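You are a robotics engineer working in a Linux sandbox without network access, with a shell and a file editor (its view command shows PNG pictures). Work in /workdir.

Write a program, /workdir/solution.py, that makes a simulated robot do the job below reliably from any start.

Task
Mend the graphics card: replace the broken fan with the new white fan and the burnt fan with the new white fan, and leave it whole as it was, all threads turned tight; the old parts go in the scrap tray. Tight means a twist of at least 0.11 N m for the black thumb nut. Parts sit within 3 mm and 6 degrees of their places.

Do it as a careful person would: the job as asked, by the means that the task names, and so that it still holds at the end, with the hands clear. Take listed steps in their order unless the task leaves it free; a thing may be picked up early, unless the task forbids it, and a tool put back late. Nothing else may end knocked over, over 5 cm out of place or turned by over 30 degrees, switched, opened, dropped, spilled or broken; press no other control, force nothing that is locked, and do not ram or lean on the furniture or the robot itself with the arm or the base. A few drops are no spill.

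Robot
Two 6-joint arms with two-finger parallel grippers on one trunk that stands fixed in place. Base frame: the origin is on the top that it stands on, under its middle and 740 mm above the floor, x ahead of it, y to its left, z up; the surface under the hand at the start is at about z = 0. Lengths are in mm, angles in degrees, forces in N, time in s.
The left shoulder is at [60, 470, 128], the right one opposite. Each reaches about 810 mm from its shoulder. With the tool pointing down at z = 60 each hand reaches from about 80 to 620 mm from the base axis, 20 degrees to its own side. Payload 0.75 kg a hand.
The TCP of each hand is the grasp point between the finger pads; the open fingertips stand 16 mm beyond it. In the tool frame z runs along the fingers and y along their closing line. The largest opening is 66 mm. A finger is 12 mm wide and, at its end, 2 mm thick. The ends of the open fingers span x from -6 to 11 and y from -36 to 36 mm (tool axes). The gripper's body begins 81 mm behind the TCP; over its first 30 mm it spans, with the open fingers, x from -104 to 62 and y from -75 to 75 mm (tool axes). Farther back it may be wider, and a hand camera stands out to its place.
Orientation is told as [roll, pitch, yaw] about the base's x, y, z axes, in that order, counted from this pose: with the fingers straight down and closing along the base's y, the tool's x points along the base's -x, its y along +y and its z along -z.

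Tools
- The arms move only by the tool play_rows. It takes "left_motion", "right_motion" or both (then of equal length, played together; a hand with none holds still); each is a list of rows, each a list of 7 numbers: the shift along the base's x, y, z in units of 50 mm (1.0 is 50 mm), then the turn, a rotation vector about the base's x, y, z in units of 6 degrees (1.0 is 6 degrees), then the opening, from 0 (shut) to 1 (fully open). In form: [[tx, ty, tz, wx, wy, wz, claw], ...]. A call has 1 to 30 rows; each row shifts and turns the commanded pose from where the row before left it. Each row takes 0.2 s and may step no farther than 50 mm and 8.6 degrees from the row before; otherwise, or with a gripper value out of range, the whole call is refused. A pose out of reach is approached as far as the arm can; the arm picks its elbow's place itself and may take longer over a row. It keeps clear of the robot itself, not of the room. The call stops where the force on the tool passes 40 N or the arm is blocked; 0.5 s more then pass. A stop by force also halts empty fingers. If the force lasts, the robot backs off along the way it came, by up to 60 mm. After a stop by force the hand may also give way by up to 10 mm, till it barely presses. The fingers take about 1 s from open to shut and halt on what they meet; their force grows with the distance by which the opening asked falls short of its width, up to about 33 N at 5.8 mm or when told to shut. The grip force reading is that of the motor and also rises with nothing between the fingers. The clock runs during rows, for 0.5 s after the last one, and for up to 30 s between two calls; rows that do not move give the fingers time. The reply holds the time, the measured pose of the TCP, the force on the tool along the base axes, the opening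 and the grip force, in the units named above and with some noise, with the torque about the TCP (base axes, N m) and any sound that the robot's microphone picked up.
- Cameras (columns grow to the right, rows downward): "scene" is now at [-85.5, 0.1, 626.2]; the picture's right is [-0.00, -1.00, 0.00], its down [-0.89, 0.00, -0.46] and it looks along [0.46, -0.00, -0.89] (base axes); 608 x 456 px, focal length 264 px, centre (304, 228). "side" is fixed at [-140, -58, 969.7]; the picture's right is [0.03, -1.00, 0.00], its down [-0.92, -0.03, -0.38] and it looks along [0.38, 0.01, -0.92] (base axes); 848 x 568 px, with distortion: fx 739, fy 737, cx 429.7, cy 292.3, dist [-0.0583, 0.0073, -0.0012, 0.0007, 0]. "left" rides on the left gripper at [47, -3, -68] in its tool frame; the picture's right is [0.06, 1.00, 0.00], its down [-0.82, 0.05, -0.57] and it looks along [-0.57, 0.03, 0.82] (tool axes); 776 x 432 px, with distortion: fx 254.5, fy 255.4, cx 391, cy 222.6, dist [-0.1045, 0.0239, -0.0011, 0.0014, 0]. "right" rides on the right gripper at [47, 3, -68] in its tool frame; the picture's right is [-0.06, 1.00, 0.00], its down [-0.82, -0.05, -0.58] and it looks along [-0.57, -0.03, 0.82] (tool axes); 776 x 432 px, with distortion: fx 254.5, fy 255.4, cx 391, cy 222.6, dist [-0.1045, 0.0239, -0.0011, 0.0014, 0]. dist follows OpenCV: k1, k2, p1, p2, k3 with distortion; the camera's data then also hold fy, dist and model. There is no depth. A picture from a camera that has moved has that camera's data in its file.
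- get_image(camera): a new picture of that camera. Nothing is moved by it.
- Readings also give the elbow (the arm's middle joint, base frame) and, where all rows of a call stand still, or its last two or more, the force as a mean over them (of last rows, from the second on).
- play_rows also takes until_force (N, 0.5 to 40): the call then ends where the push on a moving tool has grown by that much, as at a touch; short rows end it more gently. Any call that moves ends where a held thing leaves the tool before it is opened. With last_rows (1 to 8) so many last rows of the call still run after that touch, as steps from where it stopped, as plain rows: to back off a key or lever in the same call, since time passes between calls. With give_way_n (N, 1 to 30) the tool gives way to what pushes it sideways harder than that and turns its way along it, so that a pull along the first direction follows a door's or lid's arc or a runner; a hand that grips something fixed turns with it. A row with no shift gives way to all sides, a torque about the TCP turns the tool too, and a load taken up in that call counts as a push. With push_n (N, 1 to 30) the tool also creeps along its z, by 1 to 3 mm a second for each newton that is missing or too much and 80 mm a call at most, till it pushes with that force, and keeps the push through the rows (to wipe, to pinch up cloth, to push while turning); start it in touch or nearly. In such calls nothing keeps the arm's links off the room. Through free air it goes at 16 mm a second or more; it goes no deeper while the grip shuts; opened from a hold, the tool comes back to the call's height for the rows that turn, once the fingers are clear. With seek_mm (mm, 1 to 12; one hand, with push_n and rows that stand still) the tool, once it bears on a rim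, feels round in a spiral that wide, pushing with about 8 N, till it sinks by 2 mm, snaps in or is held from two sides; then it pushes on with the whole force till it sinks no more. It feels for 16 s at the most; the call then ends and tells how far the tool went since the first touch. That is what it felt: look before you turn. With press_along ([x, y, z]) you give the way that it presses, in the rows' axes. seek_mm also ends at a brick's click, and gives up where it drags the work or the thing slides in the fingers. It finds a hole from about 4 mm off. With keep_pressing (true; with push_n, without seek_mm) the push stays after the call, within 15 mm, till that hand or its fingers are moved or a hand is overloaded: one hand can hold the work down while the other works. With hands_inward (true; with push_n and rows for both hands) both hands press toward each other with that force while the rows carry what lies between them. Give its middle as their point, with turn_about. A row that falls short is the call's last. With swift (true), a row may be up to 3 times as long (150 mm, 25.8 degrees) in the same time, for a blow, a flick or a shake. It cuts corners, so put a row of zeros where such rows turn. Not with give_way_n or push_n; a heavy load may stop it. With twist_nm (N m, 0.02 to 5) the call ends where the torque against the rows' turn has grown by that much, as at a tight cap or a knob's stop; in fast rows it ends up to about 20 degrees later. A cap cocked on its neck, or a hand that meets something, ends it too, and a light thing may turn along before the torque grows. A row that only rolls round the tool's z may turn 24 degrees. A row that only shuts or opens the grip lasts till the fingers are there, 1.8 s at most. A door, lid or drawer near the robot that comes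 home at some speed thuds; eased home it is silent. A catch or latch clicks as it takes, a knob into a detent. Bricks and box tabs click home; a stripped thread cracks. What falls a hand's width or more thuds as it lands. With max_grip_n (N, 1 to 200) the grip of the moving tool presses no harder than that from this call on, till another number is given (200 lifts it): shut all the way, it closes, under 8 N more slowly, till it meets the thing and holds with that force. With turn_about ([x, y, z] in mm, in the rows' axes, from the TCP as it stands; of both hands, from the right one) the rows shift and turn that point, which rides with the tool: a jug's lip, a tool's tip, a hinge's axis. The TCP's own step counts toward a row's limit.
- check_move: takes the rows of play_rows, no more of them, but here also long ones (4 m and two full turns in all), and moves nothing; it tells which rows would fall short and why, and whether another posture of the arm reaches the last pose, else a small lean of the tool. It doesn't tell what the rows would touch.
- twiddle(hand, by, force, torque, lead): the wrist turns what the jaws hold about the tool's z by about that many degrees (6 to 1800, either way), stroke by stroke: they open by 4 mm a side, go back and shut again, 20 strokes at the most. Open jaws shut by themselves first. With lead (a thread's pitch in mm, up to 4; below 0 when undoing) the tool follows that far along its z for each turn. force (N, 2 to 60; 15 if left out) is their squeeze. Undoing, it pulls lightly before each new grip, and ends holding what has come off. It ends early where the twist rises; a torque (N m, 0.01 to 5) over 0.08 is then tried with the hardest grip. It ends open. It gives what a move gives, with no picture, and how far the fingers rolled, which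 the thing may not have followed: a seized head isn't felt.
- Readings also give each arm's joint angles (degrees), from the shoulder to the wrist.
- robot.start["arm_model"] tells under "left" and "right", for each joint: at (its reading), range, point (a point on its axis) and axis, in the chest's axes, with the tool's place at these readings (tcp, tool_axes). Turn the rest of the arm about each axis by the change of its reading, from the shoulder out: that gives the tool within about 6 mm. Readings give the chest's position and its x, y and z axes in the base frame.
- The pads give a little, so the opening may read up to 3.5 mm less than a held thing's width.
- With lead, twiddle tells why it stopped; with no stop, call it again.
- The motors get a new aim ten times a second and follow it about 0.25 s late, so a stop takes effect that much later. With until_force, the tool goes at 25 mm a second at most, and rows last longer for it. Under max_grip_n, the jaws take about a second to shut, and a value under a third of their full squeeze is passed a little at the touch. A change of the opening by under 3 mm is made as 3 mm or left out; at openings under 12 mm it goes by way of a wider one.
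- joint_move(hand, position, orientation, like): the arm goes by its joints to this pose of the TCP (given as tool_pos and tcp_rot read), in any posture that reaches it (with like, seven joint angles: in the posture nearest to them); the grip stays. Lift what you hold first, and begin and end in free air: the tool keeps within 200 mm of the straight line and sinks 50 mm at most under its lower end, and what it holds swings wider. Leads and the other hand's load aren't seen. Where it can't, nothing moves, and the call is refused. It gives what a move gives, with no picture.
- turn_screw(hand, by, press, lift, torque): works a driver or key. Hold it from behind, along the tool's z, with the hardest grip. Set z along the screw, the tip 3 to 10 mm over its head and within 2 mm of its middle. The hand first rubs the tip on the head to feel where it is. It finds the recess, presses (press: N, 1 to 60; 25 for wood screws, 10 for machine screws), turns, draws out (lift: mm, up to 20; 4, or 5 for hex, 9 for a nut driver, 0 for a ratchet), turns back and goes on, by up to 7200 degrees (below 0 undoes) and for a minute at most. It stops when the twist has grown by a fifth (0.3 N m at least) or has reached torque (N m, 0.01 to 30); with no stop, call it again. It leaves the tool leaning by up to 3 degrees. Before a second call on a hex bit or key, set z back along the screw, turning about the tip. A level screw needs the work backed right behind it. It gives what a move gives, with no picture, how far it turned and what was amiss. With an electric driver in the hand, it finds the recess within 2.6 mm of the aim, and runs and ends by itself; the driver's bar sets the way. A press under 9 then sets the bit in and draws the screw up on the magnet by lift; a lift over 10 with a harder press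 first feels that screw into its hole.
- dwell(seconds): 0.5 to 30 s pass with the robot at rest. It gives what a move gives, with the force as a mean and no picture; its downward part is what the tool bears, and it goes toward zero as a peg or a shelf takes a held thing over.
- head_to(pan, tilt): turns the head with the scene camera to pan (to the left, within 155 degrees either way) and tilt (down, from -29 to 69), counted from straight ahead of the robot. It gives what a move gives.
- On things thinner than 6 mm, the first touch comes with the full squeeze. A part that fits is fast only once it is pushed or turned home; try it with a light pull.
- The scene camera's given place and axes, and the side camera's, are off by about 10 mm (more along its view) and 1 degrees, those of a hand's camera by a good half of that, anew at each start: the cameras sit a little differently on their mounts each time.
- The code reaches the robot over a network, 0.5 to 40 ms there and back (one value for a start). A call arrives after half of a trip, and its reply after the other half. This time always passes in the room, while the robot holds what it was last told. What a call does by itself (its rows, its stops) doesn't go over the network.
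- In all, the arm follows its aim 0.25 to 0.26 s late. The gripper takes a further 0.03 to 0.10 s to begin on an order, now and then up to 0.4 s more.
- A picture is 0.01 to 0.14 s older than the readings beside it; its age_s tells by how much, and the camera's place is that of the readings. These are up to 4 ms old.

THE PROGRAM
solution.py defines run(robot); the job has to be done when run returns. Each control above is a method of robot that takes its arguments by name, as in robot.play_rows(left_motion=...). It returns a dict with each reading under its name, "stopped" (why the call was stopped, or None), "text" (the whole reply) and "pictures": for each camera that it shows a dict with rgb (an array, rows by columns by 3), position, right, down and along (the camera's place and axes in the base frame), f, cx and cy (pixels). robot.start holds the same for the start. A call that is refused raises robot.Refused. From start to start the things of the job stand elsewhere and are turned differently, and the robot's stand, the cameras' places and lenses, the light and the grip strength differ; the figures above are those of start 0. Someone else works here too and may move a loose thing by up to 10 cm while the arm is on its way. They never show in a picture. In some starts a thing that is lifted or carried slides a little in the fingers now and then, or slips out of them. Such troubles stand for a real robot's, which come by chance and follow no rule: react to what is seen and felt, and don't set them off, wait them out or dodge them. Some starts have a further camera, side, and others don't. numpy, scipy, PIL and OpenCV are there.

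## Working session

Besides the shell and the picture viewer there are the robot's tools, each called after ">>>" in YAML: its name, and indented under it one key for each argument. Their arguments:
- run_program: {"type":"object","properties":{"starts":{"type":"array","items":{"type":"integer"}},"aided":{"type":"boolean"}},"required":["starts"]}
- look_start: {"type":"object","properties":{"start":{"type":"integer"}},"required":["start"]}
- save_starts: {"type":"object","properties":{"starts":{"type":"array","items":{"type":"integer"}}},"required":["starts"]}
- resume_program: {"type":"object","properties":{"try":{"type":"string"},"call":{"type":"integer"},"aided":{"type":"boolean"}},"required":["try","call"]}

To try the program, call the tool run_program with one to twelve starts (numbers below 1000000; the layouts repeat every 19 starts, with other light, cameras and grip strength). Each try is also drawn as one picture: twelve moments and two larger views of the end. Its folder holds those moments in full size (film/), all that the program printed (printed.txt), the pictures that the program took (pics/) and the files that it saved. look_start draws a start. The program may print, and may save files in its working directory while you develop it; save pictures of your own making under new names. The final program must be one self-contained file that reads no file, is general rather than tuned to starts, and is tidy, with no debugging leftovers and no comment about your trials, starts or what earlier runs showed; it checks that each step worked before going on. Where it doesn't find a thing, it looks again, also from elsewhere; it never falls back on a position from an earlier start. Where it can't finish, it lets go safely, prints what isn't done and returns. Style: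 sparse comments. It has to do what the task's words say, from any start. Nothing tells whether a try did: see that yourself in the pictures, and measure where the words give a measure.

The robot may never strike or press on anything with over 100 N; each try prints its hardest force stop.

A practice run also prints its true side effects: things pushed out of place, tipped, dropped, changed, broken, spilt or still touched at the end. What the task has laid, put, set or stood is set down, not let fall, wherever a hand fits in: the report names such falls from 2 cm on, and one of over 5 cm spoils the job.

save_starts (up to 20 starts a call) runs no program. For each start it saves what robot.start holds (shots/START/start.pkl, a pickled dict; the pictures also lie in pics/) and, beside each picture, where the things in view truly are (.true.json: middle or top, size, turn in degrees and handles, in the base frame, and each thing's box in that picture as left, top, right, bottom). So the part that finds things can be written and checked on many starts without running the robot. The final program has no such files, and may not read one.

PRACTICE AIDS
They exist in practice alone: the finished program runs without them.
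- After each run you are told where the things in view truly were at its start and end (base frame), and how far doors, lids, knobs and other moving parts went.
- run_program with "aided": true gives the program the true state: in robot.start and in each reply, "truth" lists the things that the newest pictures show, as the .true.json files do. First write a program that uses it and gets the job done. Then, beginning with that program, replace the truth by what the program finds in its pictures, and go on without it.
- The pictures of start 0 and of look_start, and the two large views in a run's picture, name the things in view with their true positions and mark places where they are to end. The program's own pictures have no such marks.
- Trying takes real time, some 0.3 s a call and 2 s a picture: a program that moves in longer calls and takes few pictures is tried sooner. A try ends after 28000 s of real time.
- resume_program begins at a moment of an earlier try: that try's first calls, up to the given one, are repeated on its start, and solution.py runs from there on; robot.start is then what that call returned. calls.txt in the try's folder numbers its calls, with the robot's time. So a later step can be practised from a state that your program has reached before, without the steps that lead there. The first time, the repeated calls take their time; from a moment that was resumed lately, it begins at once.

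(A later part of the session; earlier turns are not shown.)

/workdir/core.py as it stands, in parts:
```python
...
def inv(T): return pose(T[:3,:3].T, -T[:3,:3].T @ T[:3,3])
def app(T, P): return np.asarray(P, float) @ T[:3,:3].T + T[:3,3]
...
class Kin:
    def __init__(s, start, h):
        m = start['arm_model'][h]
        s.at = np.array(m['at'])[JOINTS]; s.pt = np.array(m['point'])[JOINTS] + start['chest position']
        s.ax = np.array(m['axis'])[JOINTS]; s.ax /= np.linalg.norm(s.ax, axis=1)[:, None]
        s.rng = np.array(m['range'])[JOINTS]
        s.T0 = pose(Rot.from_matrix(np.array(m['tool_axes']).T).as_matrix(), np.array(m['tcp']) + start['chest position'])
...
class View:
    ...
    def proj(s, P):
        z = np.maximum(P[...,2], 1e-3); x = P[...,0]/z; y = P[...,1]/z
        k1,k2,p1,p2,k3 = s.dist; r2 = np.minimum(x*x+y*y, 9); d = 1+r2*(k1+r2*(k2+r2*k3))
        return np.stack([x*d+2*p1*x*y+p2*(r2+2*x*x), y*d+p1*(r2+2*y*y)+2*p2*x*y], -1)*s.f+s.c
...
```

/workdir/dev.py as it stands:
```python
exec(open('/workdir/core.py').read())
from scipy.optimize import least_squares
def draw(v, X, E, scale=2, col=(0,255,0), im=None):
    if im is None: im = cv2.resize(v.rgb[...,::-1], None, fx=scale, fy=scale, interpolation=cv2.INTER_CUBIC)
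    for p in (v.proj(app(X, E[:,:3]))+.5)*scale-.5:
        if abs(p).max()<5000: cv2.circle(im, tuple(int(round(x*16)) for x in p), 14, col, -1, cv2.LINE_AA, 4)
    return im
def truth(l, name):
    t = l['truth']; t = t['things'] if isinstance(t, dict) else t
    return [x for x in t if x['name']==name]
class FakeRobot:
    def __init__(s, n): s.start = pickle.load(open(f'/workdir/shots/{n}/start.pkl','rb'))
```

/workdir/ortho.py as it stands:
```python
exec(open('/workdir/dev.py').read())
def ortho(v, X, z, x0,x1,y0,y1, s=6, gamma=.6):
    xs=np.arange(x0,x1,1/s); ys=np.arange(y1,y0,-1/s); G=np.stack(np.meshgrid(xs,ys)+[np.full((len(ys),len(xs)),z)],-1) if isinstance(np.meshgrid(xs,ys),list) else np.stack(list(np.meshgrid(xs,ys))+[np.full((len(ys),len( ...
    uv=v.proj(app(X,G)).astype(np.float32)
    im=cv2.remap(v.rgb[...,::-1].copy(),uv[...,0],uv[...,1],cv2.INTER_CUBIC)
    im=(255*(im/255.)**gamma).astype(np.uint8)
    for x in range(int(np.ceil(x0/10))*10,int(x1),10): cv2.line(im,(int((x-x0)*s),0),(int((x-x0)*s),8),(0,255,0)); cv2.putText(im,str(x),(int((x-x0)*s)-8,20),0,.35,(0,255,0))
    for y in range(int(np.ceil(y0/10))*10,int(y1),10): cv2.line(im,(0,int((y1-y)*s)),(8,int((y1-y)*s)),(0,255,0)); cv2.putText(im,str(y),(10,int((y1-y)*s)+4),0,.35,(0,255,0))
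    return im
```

```bash
cd /workdir && python - <<'E'
exec(open('/workdir/ortho.py').read())
L=pickle.load(open('/workdir/runs/010_start0/log.pkl','rb')); cams=pickle.load(open('cams10.pkl','rb'))
print([(i,l['tag']) for i,l in enumerate(L)])
def crop(i,P,r=40,s=4.375):
    l=L[i]; v=View(l['pic']); uv=v.proj(app(inv(l['at']@l['M']),P))
    im=cv2.getRectSubPix(v.rgb[...,::-1].copy(),(2*r,2*r),tuple(map(float,uv)))
    im=(255*(im/255.)**.55).astype(np.uint8)
    return cv2.resize(im,(350,350),interpolation=cv2.INTER_CUBIC)
N1=[343,232,9];N2=[112,-214,9]
ims=[crop(2,N1),crop(3,N1),crop(4,N1,30),crop(8,N2),crop(9,N2,30),crop(27,N1,20),crop(1,[232,62,72]),crop(6,[250,-135,72])]
cv2.imwrite('v/a.png',np.vstack([np.hstack(ims[:4]),np.hstack(ims[4:])]))
E
```

```text
[(0, 'hi'), (1, 'lo'), (2, 'put'), (3, 'put30'), (4, 'put80'), (5, 'hi'), (6, 'lo'), (7, 'put'), (8, 'put30'), (9, 'put80'), (10, 's120'), (11, 's90'), (12, 's70'), (13, 'gripped'), (14, 'lift'), (15, 'lift2'), (16, 'put'), (17, 'put30'), (18, 'put80'), (19, 'bare'), (20, 'bare'), (21, 'bare'), (22, 'bare'), (23, 'bare'), (24, 'bare'), (25, 'bare'), (26, 'bare'), (27, 'bare'), (28, 'bare'), (29, 'spares'), (30, 'spares'), (31, 'state'), (32, 'state'), (33, 'scene')]
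```

View /workdir/v/a.png

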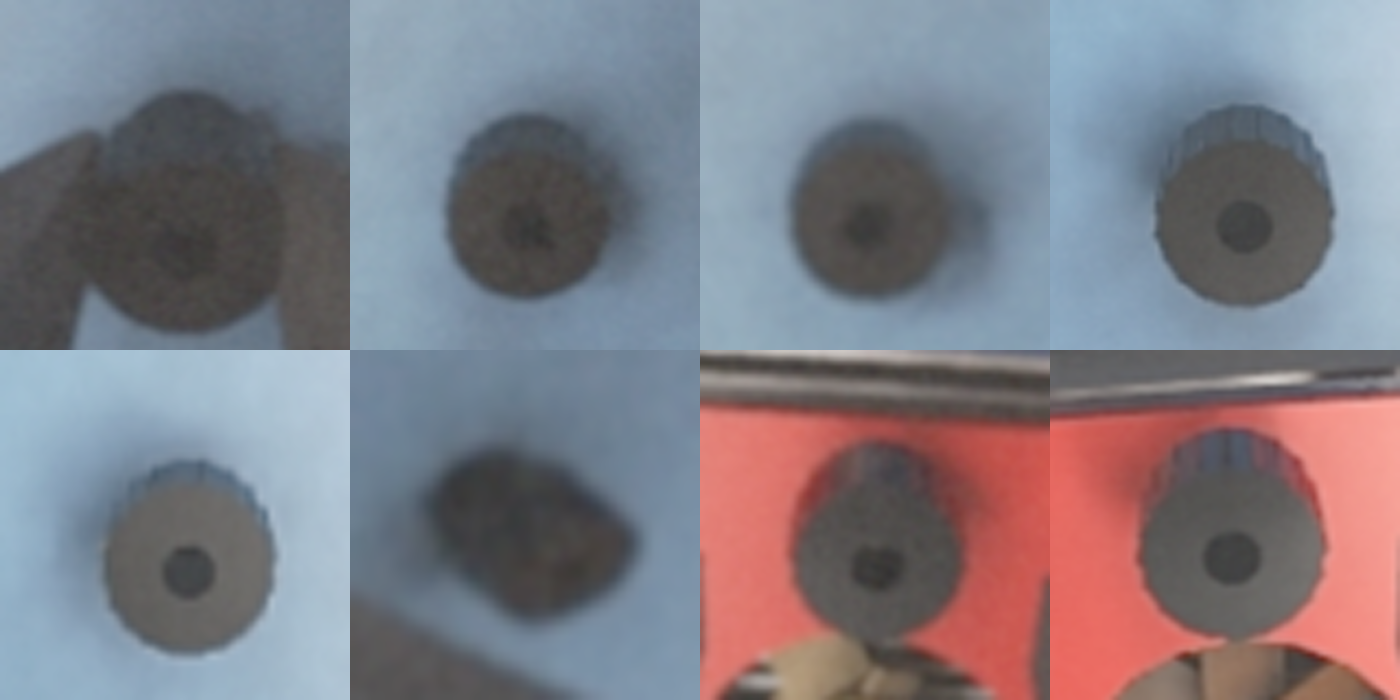

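```bash
mkdir -p /workdir/src && cd /workdir/src && cat > a_geom.py <<'E'
"""Mends the graphics card: nuts and shroud off, two fans swapped, shroud and nuts on again.

Lengths are in mm and angles in degrees. A thing's frame lies in the middle of its underside.
"""
import itertools

import cv2
import numpy as np
from scipy import ndimage
from scipy.spatial.transform import Rotation

DOWN = np.diag([-1., 1., -1.])
JOINTS = [0, 1, 3, 4, 5, 6]
TIP = 15.
HAND = 200.
REACH = 582.
SEATS = (-58, 0, 58)
STUDS = (-99, 99)
SEAT_Z, SHROUD_Z, NUT_Z, STUD_TOP = 48., 54., 63., 72.


class Trouble(Exception):
    """A step did not work out."""


# ---------------------------------------------------------------- geometry

def rot(vector):
    return Rotation.from_rotvec(np.radians(vector)).as_matrix()


def pose(R, p):
    T = np.eye(4)
    T[:3, :3], T[:3, 3] = R, p
    return T


def inv(T):
    return pose(T[:3, :3].T, -T[:3, :3].T @ T[:3, 3])


def apply(T, points):
    return np.asarray(points, float) @ T[:3, :3].T + T[:3, 3]


def twist(x):
    return pose(rot(x[3:]), x[:3])


def flat(x, y, z=0., yaw=0.):
    return twist([x, y, z, 0, 0, yaw])


def up(T, by):
    return flat(0, 0, by) @ T


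def down(p, yaw=0., pitch=0.):
    return pose(rot([0, 0, yaw]) @ rot([0, pitch, 0]) @ DOWN, p)


def diff(A, B=np.eye(4)):
    turn = Rotation.from_matrix(A[:3, :3] @ B[:3, :3].T).as_rotvec()
    return np.r_[A[:3, 3] - B[:3, 3], np.degrees(turn)]


def heading(T):
    return np.degrees(np.arctan2(-T[0, 1], T[1, 1]))


def slant(T):
    return np.degrees(np.arccos(min(1., abs(T[2, 2]))))


def level(T):
    return flat(*T[:3, 3], heading(T))


def apart(A, B):
    return np.hypot(*(A - B)[:2, 3])


def wrap(angle, period=360.):
    return (angle + period / 2) % period - period / 2


def box(x, y, half_x, half_y):
    """Signed distance from a rectangle."""
    return np.maximum(abs(x) - half_x, abs(y) - half_y)


E
cat > b_vision.py <<'E'
# ---------------------------------------------------------------- pictures

def sample(image, uv, border=cv2.BORDER_REPLICATE):
    uv = np.clip(uv, -1e4, 1e4).astype(np.float32)
    return cv2.remap(image, uv[..., 0], uv[..., 1], cv2.INTER_LINEAR, borderMode=border)


def ramp(x, low, high):
    return np.clip((x - low) / (high - low), 0, 1)


def redness(rgb):
    r, g, b = np.moveaxis(rgb, -1, 0)
    return ramp((r - g - 1.5 * abs(g - b)) / (r + g + b + 30), .02, .12)


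def blueness(rgb):
    return (rgb[..., 2] - rgb[..., 0]) / (rgb.sum(-1) + 30)


def brightness(rgb):
    return np.log(rgb.max(-1) + 15)


def dotness(rgb, step):
    """Small bright spots with dark all round: the screws in a fan's corners."""
    light = cv2.GaussianBlur(np.log(rgb.mean(-1) + 15), (0, 0), .5 / step)
    a = np.arange(-np.ceil(4 / step), np.ceil(4 / step) + 1) * step
    circle = abs(np.hypot(*np.meshgrid(a, a)) - 3.3) < step / 2
    return ramp(light - cv2.dilate(light, circle.astype(np.uint8)), 0, .25)


class View:
    def __init__(self, picture):
        self.rgb = np.asarray(picture['rgb'], np.float32)
        self.f = np.array([picture['f'], picture.get('fy', picture['f'])], float)
        self.c = np.array([picture['cx'], picture['cy']], float)
        self.dist = np.array(picture.get('dist', np.zeros(5)), float)
        axes = np.array([picture['right'], picture['down'], picture['along']]).T
        self.T = pose(Rotation.from_matrix(axes).as_matrix(), picture['position'])
        self.free = np.ones(self.rgb.shape[:2], np.float32)

    def project(self, P):
        z = np.maximum(P[..., 2], 1e-3)
        x, y = P[..., 0] / z, P[..., 1] / z
        k1, k2, p1, p2, k3 = self.dist
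        r2 = np.minimum(x * x + y * y, 9)
        d = 1 + r2 * (k1 + r2 * (k2 + r2 * k3))
        return self.c + self.f * np.stack([x * d + 2 * p1 * x * y + p2 * (r2 + 2 * x * x),
                                           y * d + p1 * (r2 + 2 * y * y) + 2 * p2 * x * y], -1)

    def read(self, X, x, y, z):
        """Colours at points of the frame X, and whether they are in sight."""
        P = apply(X, np.stack(np.broadcast_arrays(x, y, z), -1))
        uv = self.project(P)
        return sample(self.rgb, uv), (sample(self.free, uv, cv2.BORDER_CONSTANT) > .99) & (P[..., 2] > 10)

    def hide(self, outline):
        mask = np.zeros(self.free.shape, np.uint8)
        cv2.fillPoly(mask, [np.round(np.clip(outline, -3000, 3000)).astype(np.int32)], 1)
        self.free[cv2.dilate(mask, np.ones((7, 7), np.uint8)) > 0] = 0

    def normals(self, X, E):
        P = apply(X, E[:, :3])
        uv = self.project(P)
        along = self.project(P + .2 * E[:, 3:6] @ X[:3, :3].T) - uv
        along /= np.linalg.norm(along, axis=1)[:, None] + 1e-9
        across = along[:, ::-1] * [1, -1]
        outward = self.project(P + .2 * E[:, 6:9] @ X[:3, :3].T) - uv
        return uv, across * np.where((across * outward).sum(1) < 0, -1, 1)[:, None], along


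# Edge points are rows of place, direction and outward normal.

def line(a, b, normal, step=3.):
    a, b = np.array(a, float), np.array(b, float)
    length = np.linalg.norm(b - a)
    n = max(1, round(length / step))
    places = a + (np.arange(n)[:, None] + .5) / n * (b - a)
    return np.hstack([places, np.tile((b - a) / length, (n, 1)), np.tile(normal, (n, 1))])


def ring(centre, radius, sign=1, n=36):
    a = np.arange(n) * 2 * np.pi / n
    out = np.c_[np.cos(a), np.sin(a), 0 * a]
    return np.hstack([centre + radius * out, np.cross([0, 0, 1], out), sign * out])


def moved(T, E):
    return np.hstack([apply(T, E[:, :3]), E[:, 3:6] @ T[:3, :3].T, E[:, 6:] @ T[:3, :3].T])


def facing(X, E):
    return ((inv(X)[:3, 3] - E[:, :3]) * E[:, 6:]).sum(1)


def silhouette(X, half_x, half_y, top, corner):
    """Outline of a box: its top edges, and its bottom edges on the sides that face the camera."""
    x, y = half_x - corner, half_y - corner
    E = np.vstack([line([-x, s * half_y, top], [x, s * half_y, top], [0, s, 0]) for s in (-1, 1)]
                  + [line([s * half_x, -y, top], [s * half_x, y, top], [s, 0, 0]) for s in (-1, 1)])
    E[facing(X, E) > 0, 2] = 0
    return E


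def steepest(channel, uv, across, along, reach):
    """Offset and slope of the steepest fall of the channel along each normal."""
    d = np.arange(-reach - 1.5, reach + 1.51, .5)
    profile = sum(sample(channel, uv[:, None] + d[:, None] * across[:, None] + k * along[:, None]) for k in (-1, 0, 1))
    slope = -ndimage.gaussian_filter1d(profile, 1.5, axis=1, order=1, mode='nearest') * 2 / 3
    score = slope * np.exp(-.5 * (d / (reach + 1)) ** 2)
    score[:, 1:-1] *= (slope[:, 1:-1] >= slope[:, 2:]) & (slope[:, 1:-1] >= slope[:, :-2])
    k, i = np.arange(len(uv)), score[:, 2:-2].argmax(1) + 2
    a, b, c = slope[k, i - 1], slope[k, i], slope[k, i + 1]
    return d[i] + .25 * np.clip((a - c) / np.minimum(a - 2 * b + c, -1e-6), -1, 1), b * (score[k, i] > 0)


def fit(view, place, edges, P, reaches):
    """Fits the model's pose in the camera, place(x), to the picture; x has the prior 0 with covariance P.

    Returns x, its covariance, the number of edge points found and their share of those in sight.
    """
    prior, x = np.linalg.inv(P), np.zeros(len(P))
    for reach in reaches:
        X = place(x)
        parts, in_sight = [], 0
        for channel, E in edges(view, X):
            uv, across, along = view.normals(X, E)
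            seen = view.read(X, *E[None, :, :3].transpose(2, 0, 1))[1][0]
            d, slope = steepest(channel, uv, across, along, reach)
            parts.append(np.hstack([E[:, :3], uv + across * d[:, None], across])[seen & (slope > 2.5)])
            in_sight += seen.sum()
        points, found, across = np.hsplit(np.vstack(parts), [3, 5])
        if len(points) < 8:
            return x, P, 0, 0.

        def residual(x):
            return ((view.project(apply(place(x), points)) - found) * across).sum(1)

        r = residual(x)
        J = np.array([(residual(x + d) - r) * 100 for d in np.eye(len(x)) * .01]).T
        dx = np.zeros(len(x))
        for scale in np.geomspace(max(reach / 2, .6), max(reach / 8, .5), 6):
            w = (1 + ((r + J @ dx) / scale) ** 2) ** -1.5 / max(.8, reach / 3) ** 2
            H = J.T @ (w[:, None] * J) + prior
            dx = -np.linalg.solve(H, J.T @ (w * r) + prior @ x)
        x = x + dx
    good = int((abs(residual(x)) < 1).sum())
    return x, np.linalg.inv(H), good, good / in_sight


def match(view, X, pattern, span, turns, step):
    """Slides and turns a pattern in the frame X; returns its best places as (score, pose in that frame)."""
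    top, radius, evidence, template = pattern
    k, n = int(np.ceil(radius / step)), int(span / step)
    grid = np.arange(-n - k, n + k + 1) * step
    rgb, seen = view.read(X, grid[:, None], grid, top)
    seen = seen.astype(np.float32)
    shown = evidence(rgb, step).astype(np.float32) * seen
    x, y = np.meshgrid(grid[n:-n], grid[n:-n], indexing='ij')
    scores = []
    for turn in np.radians(turns):
        weights = template(x * np.cos(turn) + y * np.sin(turn), y * np.cos(turn) - x * np.sin(turn))
        score = 0
        for sign in (1, -1):
            mask = (weights * sign > 0).astype(np.float32)
            if mask.any():
                total, share = (cv2.matchTemplate(m, mask / mask.sum(), cv2.TM_CCORR) for m in (shown, seen))
                score = score + np.where(share > .25, sign * total / np.maximum(share, .25), -9) - .15 * (1 - share)
        scores.append(score)
    best, turn = np.max(scores, 0), np.asarray(turns)[np.argmax(scores, 0)]
    peaks = np.argwhere((best == ndimage.maximum_filter(best, k | 1)) & (best > 0))
    found = [(best[i, j], flat((i - n) * step, (j - n) * step, 0, turn[i, j])) for i, j in peaks]
    return sorted(found, key=lambda item: -item[0])


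E
cat > c_things.py <<'E'
# ---------------------------------------------------------------- the things

def band(distance, inner, outer):
    """Template: 1 inside a shape and -1 in a band round it."""
    return 1. * (distance < 0) - ((distance > inner) & (distance < outer))


def screw_edges(view, fans):
    E = np.vstack([ring([x, y, 12], 1.9, 1, 10) for x in (-20.5, 20.5) for y in (-20.5, 20.5)])
    return view.rgb.mean(2), np.vstack([moved(T, E) for T in fans])


def screw_template(x, y):
    return 1. * (np.hypot(abs(x) - 20.5, abs(y) - 20.5) < 1.2)


class Thing:
    """near and far: patterns for a hand's camera and the head's, as (height, radius, evidence, template)."""
    period, step, turn_step = 180, 2., 2
    spread = (20, 20, 1.5, .3, .3, 10)
    reaches = (12, 8, 5, 3, 2)
    least = 50

    def __init__(self, name, T=None):
        self.name, self.T = name, T

    @property
    def far(self):
        return self.near

    def turns(self, limit):
        n = int(min(limit, self.period / 2) / self.turn_step)
        return np.arange(-n, n + 1) * self.turn_step

    def is_it(self, view, X):
        return True


class Shroud(Thing):
    size, width, grip_z = (108, 29, 9), 58, 1.8
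    near = (9, 125, lambda rgb, step: redness(rgb),
            lambda x, y: band(np.maximum(box(x, y, 107, 28), 23 - np.hypot(np.minimum(abs(x), abs(abs(x) - 58)), y)), 3, 12))

    def edges(self, view, X):
        E = np.vstack([line([s * 108, a, 9], [s * 108, a + 13, 9], [s, 0, 0]) for s in (-1, 1) for a in (-25, 12)]
                      + [ring([x, 0, 9], 22, -1) for x in SEATS])
        sides = silhouette(X, 108, 29, 9, 4)
        red = view.rgb @ np.float32([1, -.5, -.5])
        return [(red, np.vstack([sides[sides[:, 7] != 0], E[facing(X, E) < 3]]))]


class Card(Thing):
    """The card in its clamp, seen by its shroud or, when that is off, by the fans in their seats."""
    size = (145, 60, 81)
    spread = (20, 20, .1, .03, .03, 10)

    def __init__(self):
        super().__init__('graphics card')
        self.covered = True
        self.fans = {x: flat(x, 0, SEAT_Z) for x in SEATS}

    step = property(lambda self: 2. if self.covered else .8)
    turn_step = property(lambda self: 2 if self.covered else 1)
    reaches = property(lambda self: (16, 10, 6, 3, 2) if self.covered else (4, 3, 2, 2))
    least = property(lambda self: 50 if self.covered else 30)

    @property
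    def near(self):
        if self.covered:
            return (NUT_Z,) + Shroud.near[1:]
        return SEAT_Z + 12, 86, dotness, lambda x, y: sum(screw_template(x - seat, y) for seat in self.fans)

    @property
    def far(self):
        if self.covered:
            return self.near
        return (SEAT_Z, 140, lambda rgb, step: ramp(-blueness(rgb), -.1, -.02) - redness(rgb),
                lambda x, y: band(box(x, y, 105, 26), 16, 30))

    def edges(self, view, X):
        if self.covered:
            lift = flat(0, 0, SHROUD_Z)
            return [(channel, moved(lift, E)) for channel, E in Shroud.edges(self, view, X @ lift)]
        side = line([-2.4, 5, 60], [2.4, 5, 60], [0, 1, 0], 1.2)
        E = np.vstack([moved(flat(x, 0, 0, a), side) for x in STUDS for a in range(0, 360, 60)])
        brass = view.rgb @ np.float32([.5, .5, -1])
        return [screw_edges(view, self.fans.values()), (brass, E[facing(X, E) < 0])]


class Fan(Thing):
    size, width, grip_z = (25, 25, 12), 50, 3.5
    period, step, turn_step = 90, .7, 3
    spread = (20, 20, 4, 1.5, 1.5, 10)
    reaches = (4, 3, 2, 2)
    least = 24
    near = (12, 32, dotness, screw_template)

    def __init__(self, name, T, new):
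        super().__init__(name, T)
        self.new = new

    @property
    def far(self):
        if self.new:
            return 12, 30, lambda rgb, step: np.log(rgb.min(-1) + 15) / 1.5, lambda x, y: band(np.hypot(x, y) - 13, 9, 14)
        return 8, 46, lambda rgb, step: -brightness(rgb), lambda x, y: band(np.hypot(x, y) - 27, 10, 18) * (np.hypot(x, y) > 12)

    def edges(self, view, X):
        return [screw_edges(view, [np.eye(4)])]

    def is_it(self, view, X):
        return (hub_tint(view, X) < .05) == self.new


def around(view, X, radii, z):
    a = np.radians(np.arange(0, 360, 5.))
    r = np.array(radii, float)[:, None]
    return (a,) + view.read(X, r * np.cos(a), r * np.sin(a), z)


def hub_tint(view, X):
    """How much warmer a fan's hub is in colour than the steel screws in its corners."""
    hub = np.median(around(view, X, [7.5], 11.5)[1][0], 0)
    return blueness(view.white) - blueness(hub)


def blade_phase(view, X):
    """Direction of one of the seven blades, in the fan's frame."""
    a, rgb, _ = around(view, X, [13, 15, 17, 19], 7)
    light = np.clip(rgb.mean(-1) / np.percentile(rgb.mean(-1), 50), 0, 1).mean(0)
    return np.degrees(np.angle((light * np.exp(7j * a)).sum())) / 7


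class Nut(Thing):
    size, width, grip_z = (9, 9, 18), 18, 6.5
    period, step = 0, 1.
    spread = (20, 20, 2, .05, .05, .05)
    reaches = (5, 3, 2, 2)
    least = 18
    near = (13, 22, lambda rgb, step: -brightness(rgb), lambda x, y: band(np.hypot(x, y) - 8, 6, 12))

    def edges(self, view, X):
        rings = np.array([ring([0, 0, z], r) for r, z in ((8.8, 18), (8.8, 6), (6.3, 0))])
        eye = inv(X)[:3, 3]
        out = ((rings[..., :2] - eye[:2]) * rings[..., 6:8]).sum(-1) / (eye[2] - rings[..., 2])
        return [(-view.rgb.max(2), rings[out.argmax(0), np.arange(rings.shape[1])])]


class Tray(Thing):
    def __init__(self, name, size, red):
        super().__init__(name)
        self.size, self.red = size, red
        shade = redness if red else lambda rgb: ramp(-blueness(rgb), -.1, -.02) - redness(rgb)
        self.near = (size[2] / 2, 122, lambda rgb, step: shade(rgb), lambda x, y: band(box(x, y, size[0] - 3, size[1] - 3), 8, 20))

    def edges(self, view, X):
        weights = [1, -.5, -.5] if self.red else [1, 0, -1]
        return [(view.rgb @ np.float32(weights), silhouette(X, *self.size, 8))]


E
cd /workdir && cat > dev2.py <<'E'
import pickle, json, glob, time
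for f in sorted(glob.glob('/workdir/src/[a-x]_*.py')): exec(compile(open(f).read(), f, 'exec'))
np.set_printoptions(precision=2,suppress=True,linewidth=200)
def start(n): return pickle.load(open(f'/workdir/shots/{n}/start.pkl','rb'))
def true(n): return json.load(open(f'/workdir/shots/{n}/pics/000_side.true.json'))['things']
def draw(v, X, E, scale=2, col=(0,255,0), im=None):
    if im is None: im = cv2.resize(v.rgb[...,::-1].astype(np.uint8), None, fx=scale, fy=scale, interpolation=cv2.INTER_CUBIC)
    for p in (v.project(apply(X, E[:,:3]))+.5)*scale-.5:
        if abs(p).max()<5000: cv2.circle(im, tuple(int(round(x*16)) for x in p), 14, col, -1, cv2.LINE_AA, 4)
    return im
E
python - <<'E'
exec(open('/workdir/dev2.py').read())
for n in range(19):
    v=View(start(n)['pictures']['scene']); T=true(n); out=[]
    t0=time.time()
    for th,name,z in ((Card(),'clamped graphics card',0),(Tray('s',(85,55,28),True),'scrap tray',0),(Tray('s',(85,50,12),False),'spares tray',0),(Fan('f',None,True),'white fan',4)):
        O=flat(260,0,z,-90)
        f=match(v,inv(v.T)@O,th.far,560,np.arange(-45,46,6) if name!='white fan' else [0],4. if name!='white fan' else 2.)
        tr=[x for x in T if x['name']==name]
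        s=''
        for sc,D in f[:(2 if name!='white fan' else 4)]:
            P=O@D; x=min(tr,key=lambda x:np.hypot(*(P[:2,3]-x['centre'][:2]))); d=P[:2,3]-x['centre'][:2]
            s+=' %.2f'%sc+('(%d,%d,%d)'%(*d,wrap(heading(P)-x['yaw'],180)*(name!='white fan')) if np.hypot(*d)<50 else '[X %d,%d]'%tuple(P[:2,3]))
        out.append(s)
    print(n,' |'.join(out),'%.1fs'%(time.time()-t0))
E
```

```text
0  0.73(-9,-3,-2) 0.28[X 244,-328] | 0.98(-3,9,-1) 0.71[X 748,-463] | 0.98(0,-16,-2) 0.53[X 84,-416] | 1.00(-3,-24,0) 0.96(-3,-21,0) 0.92(17,-7,0) 0.76[X 522,-23] 0.3s
1  0.74(-23,-9,2) 0.27[X 716,-363] | 0.84(-11,-13,-1) 0.69[X 768,-435] | 1.00(-25,-9,0) 0.51[X 76,-444] | 1.02(-27,-14,0) 0.97(-30,-15,0) 0.88(3,-7,0) 0.71(5,49,0) 0.3s
2  0.72(16,21,-2) 0.27[X 272,-220] | 0.97(19,23,0) 0.49[X 256,24] | 0.99(22,31,2) 0.66[X 372,-560] | 0.98[X 722,360] 0.78[X 280,114] 0.77(20,26,0) 0.74(22,28,0) 0.3s
3  0.64(-5,6,0) 0.40[X 676,-363] | 0.85(1,-4,0) 0.53[X 228,-4] | 0.98(-2,15,0) 0.53[X 404,4] | 0.84(-5,11,0) 0.82(-6,12,0) 0.73[X 262,86] 0.71(19,6,0) 0.3s
4  0.75(-2,2,3) 0.29[X 756,-359] | 0.91(5,3,3) 0.57[X 804,-471] | 0.99(2,5,2) 0.52[X 79,427] | 0.86(0,1,0) 0.85(-1,1,0) 0.69(18,-3,0) 0.63[X 156,27] 0.3s
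5  0.70(-10,11,3) 0.32[X 716,-379] | 0.93(-3,13,2) 0.66[X 756,-443] | 0.99(-6,19,3) 0.52[X 75,443] | 0.90(-8,13,0) 0.89(-9,10,0) 0.75(12,7,0) 0.70[X 178,41] 0.3s
6  0.73(2,-3,-2) 0.35[X 676,-403] | 0.99(6,6,0) 0.57[X 780,-491] | 0.99(12,-9,-1) 0.53[X 99,415] | 0.94(9,-13,0) 0.90(8,-11,0) 0.79[X 240,-14] 0.78(28,-9,0) 0.3s
7  0.80(-4,0,2) 0.33[X 752,-243] | 0.94(2,-4,2) 0.55[X 776,-231] | 1.00(0,0,1) 0.58[X 364,-500] | 1.00(-3,-2,0) 0.99(-4,-2,0) 0.88(19,9,0) 0.64[X 223,212] 0.3s
8  0.73(-15,-18,0) 0.32[X 736,-251] | 0.91(-4,-16,-1) 0.56[X 752,-239] | 0.93(-14,-22,-2) 0.57[X 356,-508] | 1.06(-16,-26,0) 1.04(-17,-26,0) 0.91(8,-10,0) 0.81[X 221,212] 0.3s
9  0.64(5,3,-4) 0.34[X 776,-459] | 0.81(14,-12,0) 0.55[X 792,-451] | 0.99(4,20,1) 0.52[X 84,-432] | 0.99(3,13,0) 0.96(3,18,0) 0.80[X 238,5] 0.80(29,0,0) 0.3s
10  0.75(5,-3,-1) 0.31[X 760,-251] | 0.93(14,-4,0) 0.55[X 784,-239] | 0.99(13,-1,3) 0.68[X 372,-500] | 1.10(11,-4,0) 1.01(8,-5,0) 0.88(31,2,0) 0.66[X 215,186] 0.3s
11  0.72(-4,10,2) 0.30[X 756,-351] | 0.87(6,1,3) 0.59[X 804,-463] | 0.98(-9,5,1) 0.52[X 71,431] | 0.99(-12,5,0) 0.96(-11,4,0) 0.91(22,8,0) 0.76[X 280,98] 0.3s
12  0.74(2,-8,1) 0.27[X 748,-375] | 0.92(8,-9,0) 0.62[X 792,-451] | 0.98(5,-9,-1) 0.52[X 91,419] | 0.87(4,-9,0) 0.87(3,-9,0) 0.80[X 666,254] 0.70(24,-8,0) 0.3s
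13  0.78(-11,0,0) 0.29[X 220,-236] | 0.98(1,13,2) 0.44[X 208,-4] | 0.89(-10,-8,1) 0.63[X 356,-560] | 0.92(-14,-8,0) 0.87(-14,-13,0) 0.84[X 602,210] 0.83[X 790,254] 0.3s
14  0.72(2,11,3) 0.27[X 688,-375] | 0.95(8,15,2) 0.56[X 796,-443] | 1.00(8,17,2) 0.52[X 92,-412] | 0.83(5,14,0) 0.79(5,13,0) 0.70[X 184,55] 0.70(26,7,0) 0.3s
15  0.71(12,6,-1) 0.28[X 228,-216] | 0.90(24,2,0) 0.49[X 268,0] | 0.99(11,9,-2) 0.53[X 91,435] | 1.09(9,7,0) 1.08(10,7,0) 0.93(38,9,0) 0.76[X 243,90] 0.3s
16  0.69(7,8,1) 0.36[X 700,-467] | 0.90(5,-1,-1) 0.54[X 788,-475] | 0.88(12,13,-3) 0.60[X -112,195] | 0.87(11,11,0) 0.84(8,9,0) 0.73[X 274,-27] 0.72(33,-2,0) 0.3s
17  0.71(-9,1,1) 0.38[X 684,-371] | 0.87(1,-9,0) 0.50[X 240,19] | 0.99(-11,9,-2) 0.54[X 724,-407] | 0.92(-13,5,0) 0.86(-13,3,0) 0.79(15,1,0) 0.76[X 223,113] 0.3s
18  0.73(-20,-9,0) 0.27[X 700,-459] | 0.88(-22,-7,-2) 0.80[X 744,-531] | 1.00(-14,-13,0) 0.52[X 75,415] | 0.98(-14,-15,0) 0.97(-13,-17,0) 0.85(5,-17,0) 0.64(11,39,0) 0.3s
```

```bash
cd /workdir && ls src runs && wc -l src/* && python - <<'E'
import pickle
s=pickle.load(open('/workdir/shots/0/start.pkl','rb'))
print(s.keys()); print(s['arm_model']['left']); print({k:v for k,v in s['pictures']['left'].items() if k!='rgb'})
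E
```

```text
runs:
002_start0
003_start0
004_start0
005_start0
006_start0
007_start0
008_start0
009_start0
010_start0
011_start0
012_start0
013_start0
014_start0

src:
a_geom.py
b_vision.py
c_things.py
   91 src/a_geom.py
  176 src/b_vision.py
  160 src/c_things.py
  427 total
dict_keys(['stopped', 'text', 'time_s', 'left_tool_pos', 'left_tcp_rot', 'left_ft_force', 'left_moment', 'left_grip_width', 'left_finger_force', 'left_joint angles', 'left_elbow', 'right_tool_pos', 'right_tcp_rot', 'right_ft_force', 'right_moment', 'right_grip_width', 'right_finger_force', 'right_joint angles', 'right_elbow', 'chest position', 'chest axes', 'head pan, tilt', 'pictures', 'arm_model'])
{'at': [63.05, 33.8, 0.01, 41.02, 0.03, 106.52, 62.55], 'range': [[-175.0, 175.0], [-104.0, 70.0], [0.0, 0.0], [2.0, 178.0], [-175.0, 175.0], [-105.0, 126.0], [-175.0, 175.0]], 'point': [[60.0, 470.0, -48.0], [60.0, 470.0, 0.0], [60.0, 470.0, 0.0], [158.0, 277.1, 216.2], [245.5, 105.1, 268.6], [289.3, 19.0, 294.8], [288.1, 21.2, 190.0]], 'axis': [[0.0, 0.0, -1.0], [0.8914, 0.4532, 0.0], [0.0, 0.0, 0.0], [0.8914, 0.4532, 0.0], [-0.4373, 0.8603, -0.2618], [0.8915, 0.453, -0.0005], [0.0111, -0.0206, 0.9997]], 'slides': [False, False, False, False, False, False, False], 'tcp': [287.1, 23.1, 95.1], 'tool_axes': [[-0.9999, 0.0081, 0.0104], [0.0083, 0.9998, 0.0205], [-0.0103, 0.0206, -0.9997]]}
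{'position': array([240.4,  19.3, 293.7]), 'right': array([-0.0517,  0.9985,  0.0213]), 'down': array([0.8224, 0.0305, 0.568 ]), 'along': array([ 0.5665,  0.0469, -0.8227]), 'f': 254.5, 'cx': 391.0, 'cy': 222.6, 'fy': 255.4, 'dist': array([-0.1045,  0.0239, -0.0011,  0.0014,  0.    ]), 'model': 'radial', 'age_s': 0.028}
```

```bash
cd /workdir && python - <<'E'
exec(open('/workdir/dev2.py').read())
L=pickle.load(open('/workdir/runs/010_start0/log.pkl','rb'))
C=flat(241,-37,0,-85)
def tryfit(i,th,T,span=25,turns=8):
    l=L[i]; v=View(l['pic']); X=inv(l['at']@l['M'])@T; t0=time.time()
    f=match(v,X,th.near,span,th.turns(turns),th.step)
    if not f: print(i,th.name,'none'); return
    D=f[0][1]; P=np.diag(np.array([20,20,4,1.5,1.5,10.])**2)
    x,P,n,share=fit(v,lambda x:X@D@twist(x),th.edges,P,th.reaches)
    print(i,th.name,[round(float(s),2) for s,_ in f[:3]],diff(D)[[0,1,5]],diff(D@twist(x)),n,'%.2f'%share,'%.2fs'%(time.time()-t0))
    return v,X@D@twist(x)
c=Card()
for i in (0,1,5,6,10,11): tryfit(i,c,C)
c.covered=False
for i in range(19,29): tryfit(i,c,C)
for i in (16,17,18,26): tryfit(i,Shroud('s'),flat(124,170,0,-90))
for i in (3,4,27): tryfit(i,Nut('n'),flat(343,232,0))
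for i in (8,9): tryfit(i,Nut('n'),flat(112,-214,0))
for i in (29,30):
    tryfit(i,Tray('sp',(85,50,12),False),flat(223,268,0,-85))
    for T in (flat(219,310,4,-85),flat(239,243,4,-173)):
        v,X=tryfit(i,Fan('f',None,True),T,25,45); print('   phase',blade_phase(v,X),blueness(np.median(around(v,X,[7.5],11.5)[1][0],0)))
for i in (20,21,22,23,25,27,28):
    l=L[i]; v=View(l['pic'])
    print(i,[(round(blade_phase(v,X),1),np.median(around(v,X,[7.5],11.5)[1][0],0).round().tolist()) for X in [inv(l['at']@l['M'])@C@flat(x,0,48) for x in SEATS]])
E
```

```text
0 graphics card [0.84] [-2.  0.  0.] [ 0.    0.32 -0.02  0.31 -0.    0.  ] 195 0.99 0.06s
1 graphics card [0.77] [-2.  0.  0.] [ 0.13 -0.06 -0.07 -0.07 -0.04  0.  ] 166 0.85 0.05s
5 graphics card [0.92] [2. 0. 0.] [-0.05  0.39 -0.01  0.38  0.03 -0.01] 195 1.00 0.05s
6 graphics card [0.87] [2. 0. 0.] [-0.12  0.28 -0.06  0.27  0.06 -0.  ] 170 0.87 0.05s
10 graphics card [0.9] [0. 0. 0.] [-0.04 -0.38  0.02 -0.38  0.04 -0.01] 156 1.00 0.05s
11 graphics card [0.82] [-2.  0.  0.] [-0.   -0.14  0.   -0.14 -0.   -0.  ] 152 1.00 0.05s
19 graphics card [0.94] [0. 0. 0.] [ 0.55 -0.11 -0.38 -0.23  0.08  0.07] 147 0.97 0.14s
20 graphics card [0.99] [0. 0. 0.] [ 0.43 -0.26 -0.25 -0.22 -0.03  0.02] 150 0.99 0.13s
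21 graphics card [0.87] [0.8 0.  0. ] [ 0.45 -0.44 -0.26 -0.08  0.13 -0.07] 116 1.00 0.13s
22 graphics card [0.95] [0. 0. 0.] [ 0.3   0.08 -0.07 -0.14  0.08  0.11] 148 0.97 0.13s
23 graphics card [0.94] [0. 0. 0.] [ 0.59 -0.26 -0.42 -0.12  0.04 -0.  ] 113 0.97 0.13s
24 graphics card [0.79] [0. 0. 0.] [ 0.07  0.21 -0.24 -0.18  0.14  0.1 ] 144 0.95 0.13s
25 graphics card [0.98] [0. 0. 0.] [ 0.04 -0.22 -0.04 -0.25  0.4   0.1 ] 138 0.96 0.13s
26 graphics card [0.98] [0. 0. 0.] [ 0.12 -0.48 -0.33 -0.19 -0.11  0.18] 138 0.96 0.13s
27 graphics card [0.98] [ 0.  -0.8  0. ] [ 0.   -0.88  0.21 -0.36  0.35 -0.04] 138 0.96 0.13s
28 graphics card [0.96] [ 0.  -0.8  0. ] [-0.03 -0.62 -0.33 -0.09 -0.    0.07] 122 0.95 0.13s
16 s [0.89] [-2.  2.  0.] [-1.33  2.14  0.7  -0.15  0.02  0.27] 149 1.00 0.05s
17 s [0.92] [-2.  2.  0.] [-1.04  1.88  0.68 -0.07  0.16  0.14] 152 1.00 0.05s
18 s [0.93] [-2.  2.  0.] [-0.75  1.56  1.01 -0.12  0.22  0.01] 155 1.00 0.05s
26 s [0.77] [2. 2. 0.] [-8.11 -7.83 -7.37  2.77 -0.24  0.09] 103 0.52 0.05s
3 n [1.15, 0.17, 0.05] [ 3. -2.  0.] [ 1.51 -1.77  0.67 -0.25  0.2  -0.  ] 34 0.94 0.06s
4 n [1.15, 0.0] [ 3. -3.  0.] [ 1.14 -2.75  0.62 -0.39  0.4  -0.  ] 36 1.00 0.06s
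27 n [0.83, 0.82, 0.15] [ -5. -11.   0.] [ 1.25  1.13 -1.25 -0.03 -0.04  0.  ] 36 1.00 0.06s
8 n [1.2, 0.18] [-1.  2.  0.] [-2.03  1.63  2.17  0.04 -0.01 -0.  ] 36 1.00 0.06s
9 n [1.11, 0.01] [0. 3. 0.] [-1.4   2.01  2.79 -0.12  0.08 -0.  ] 36 1.00 0.06s
29 sp [0.66] [8. 4. 2.] [ 0.71  2.11 -0.57 -0.2  -0.18  0.41] 129 0.99 0.04s
29 f [0.96, 0.39, 0.3] [1.4 2.1 0. ] [ 1.27  1.98  0.   -0.11 -0.17  0.49] 40 1.00 0.09s
   phase 1.096435272234334 -0.032170933
29 f [0.91, 0.4, 0.25] [-2.1  2.1  0. ] [-2.42  1.69  0.18  0.08  0.01  0.09] 40 1.00 0.09s
   phase 1.7188430319990406 -0.042655494
30 sp [0.63] [6. 2. 0.] [ 1.09  2.5  -0.49 -0.06 -0.15  0.58] 146 0.92 0.04s
30 f [0.88, 0.42, 0.25] [1.4 2.1 0. ] [ 0.91  2.39  0.49  0.01 -0.03  0.61] 40 1.00 0.10s
   phase 2.240101565645314 -0.04413804
30 f [0.94, 0.44, 0.25] [-2.8  2.1  0. ] [-2.94  1.27  0.63 -0.11 -0.12  0.21] 40 1.00 0.10s
   phase 2.281030228504012 -0.03464539
20 [(np.float64(1.3), [227.0, 199.0, 156.0]), (np.float64(1.6), [237.0, 222.0, 208.0]), (np.float64(2.8), [140.0, 99.0, 75.0])]
21 [(np.float64(1.4), [201.0, 176.0, 137.0]), (np.float64(0.8), [220.0, 208.0, 198.0]), (np.float64(2.3), [106.0, 73.0, 54.0])]
22 [(np.float64(-0.7), [202.0, 172.0, 132.0]), (np.float64(2.0), [230.0, 216.0, 203.0]), (np.float64(3.6), [133.0, 96.0, 72.0])]
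23 [(np.float64(2.2), [219.0, 192.0, 149.0]), (np.float64(1.5), [231.0, 216.0, 202.0]), (np.float64(2.1), [121.0, 85.0, 65.0])]
25 [(np.float64(1.1), [209.0, 185.0, 146.0]), (np.float64(0.9), [227.0, 215.0, 206.0]), (np.float64(2.7), [130.0, 81.0, 54.0])]
27 [(np.float64(0.4), [217.0, 192.0, 152.0]), (np.float64(1.4), [234.0, 222.0, 212.0]), (np.float64(3.1), [132.0, 83.0, 55.0])]
28 [(np.float64(1.4), [178.0, 150.0, 113.0]), (np.float64(3.4), [169.0, 152.0, 138.0]), (np.float64(2.3), [92.0, 61.0, 45.0])]
```

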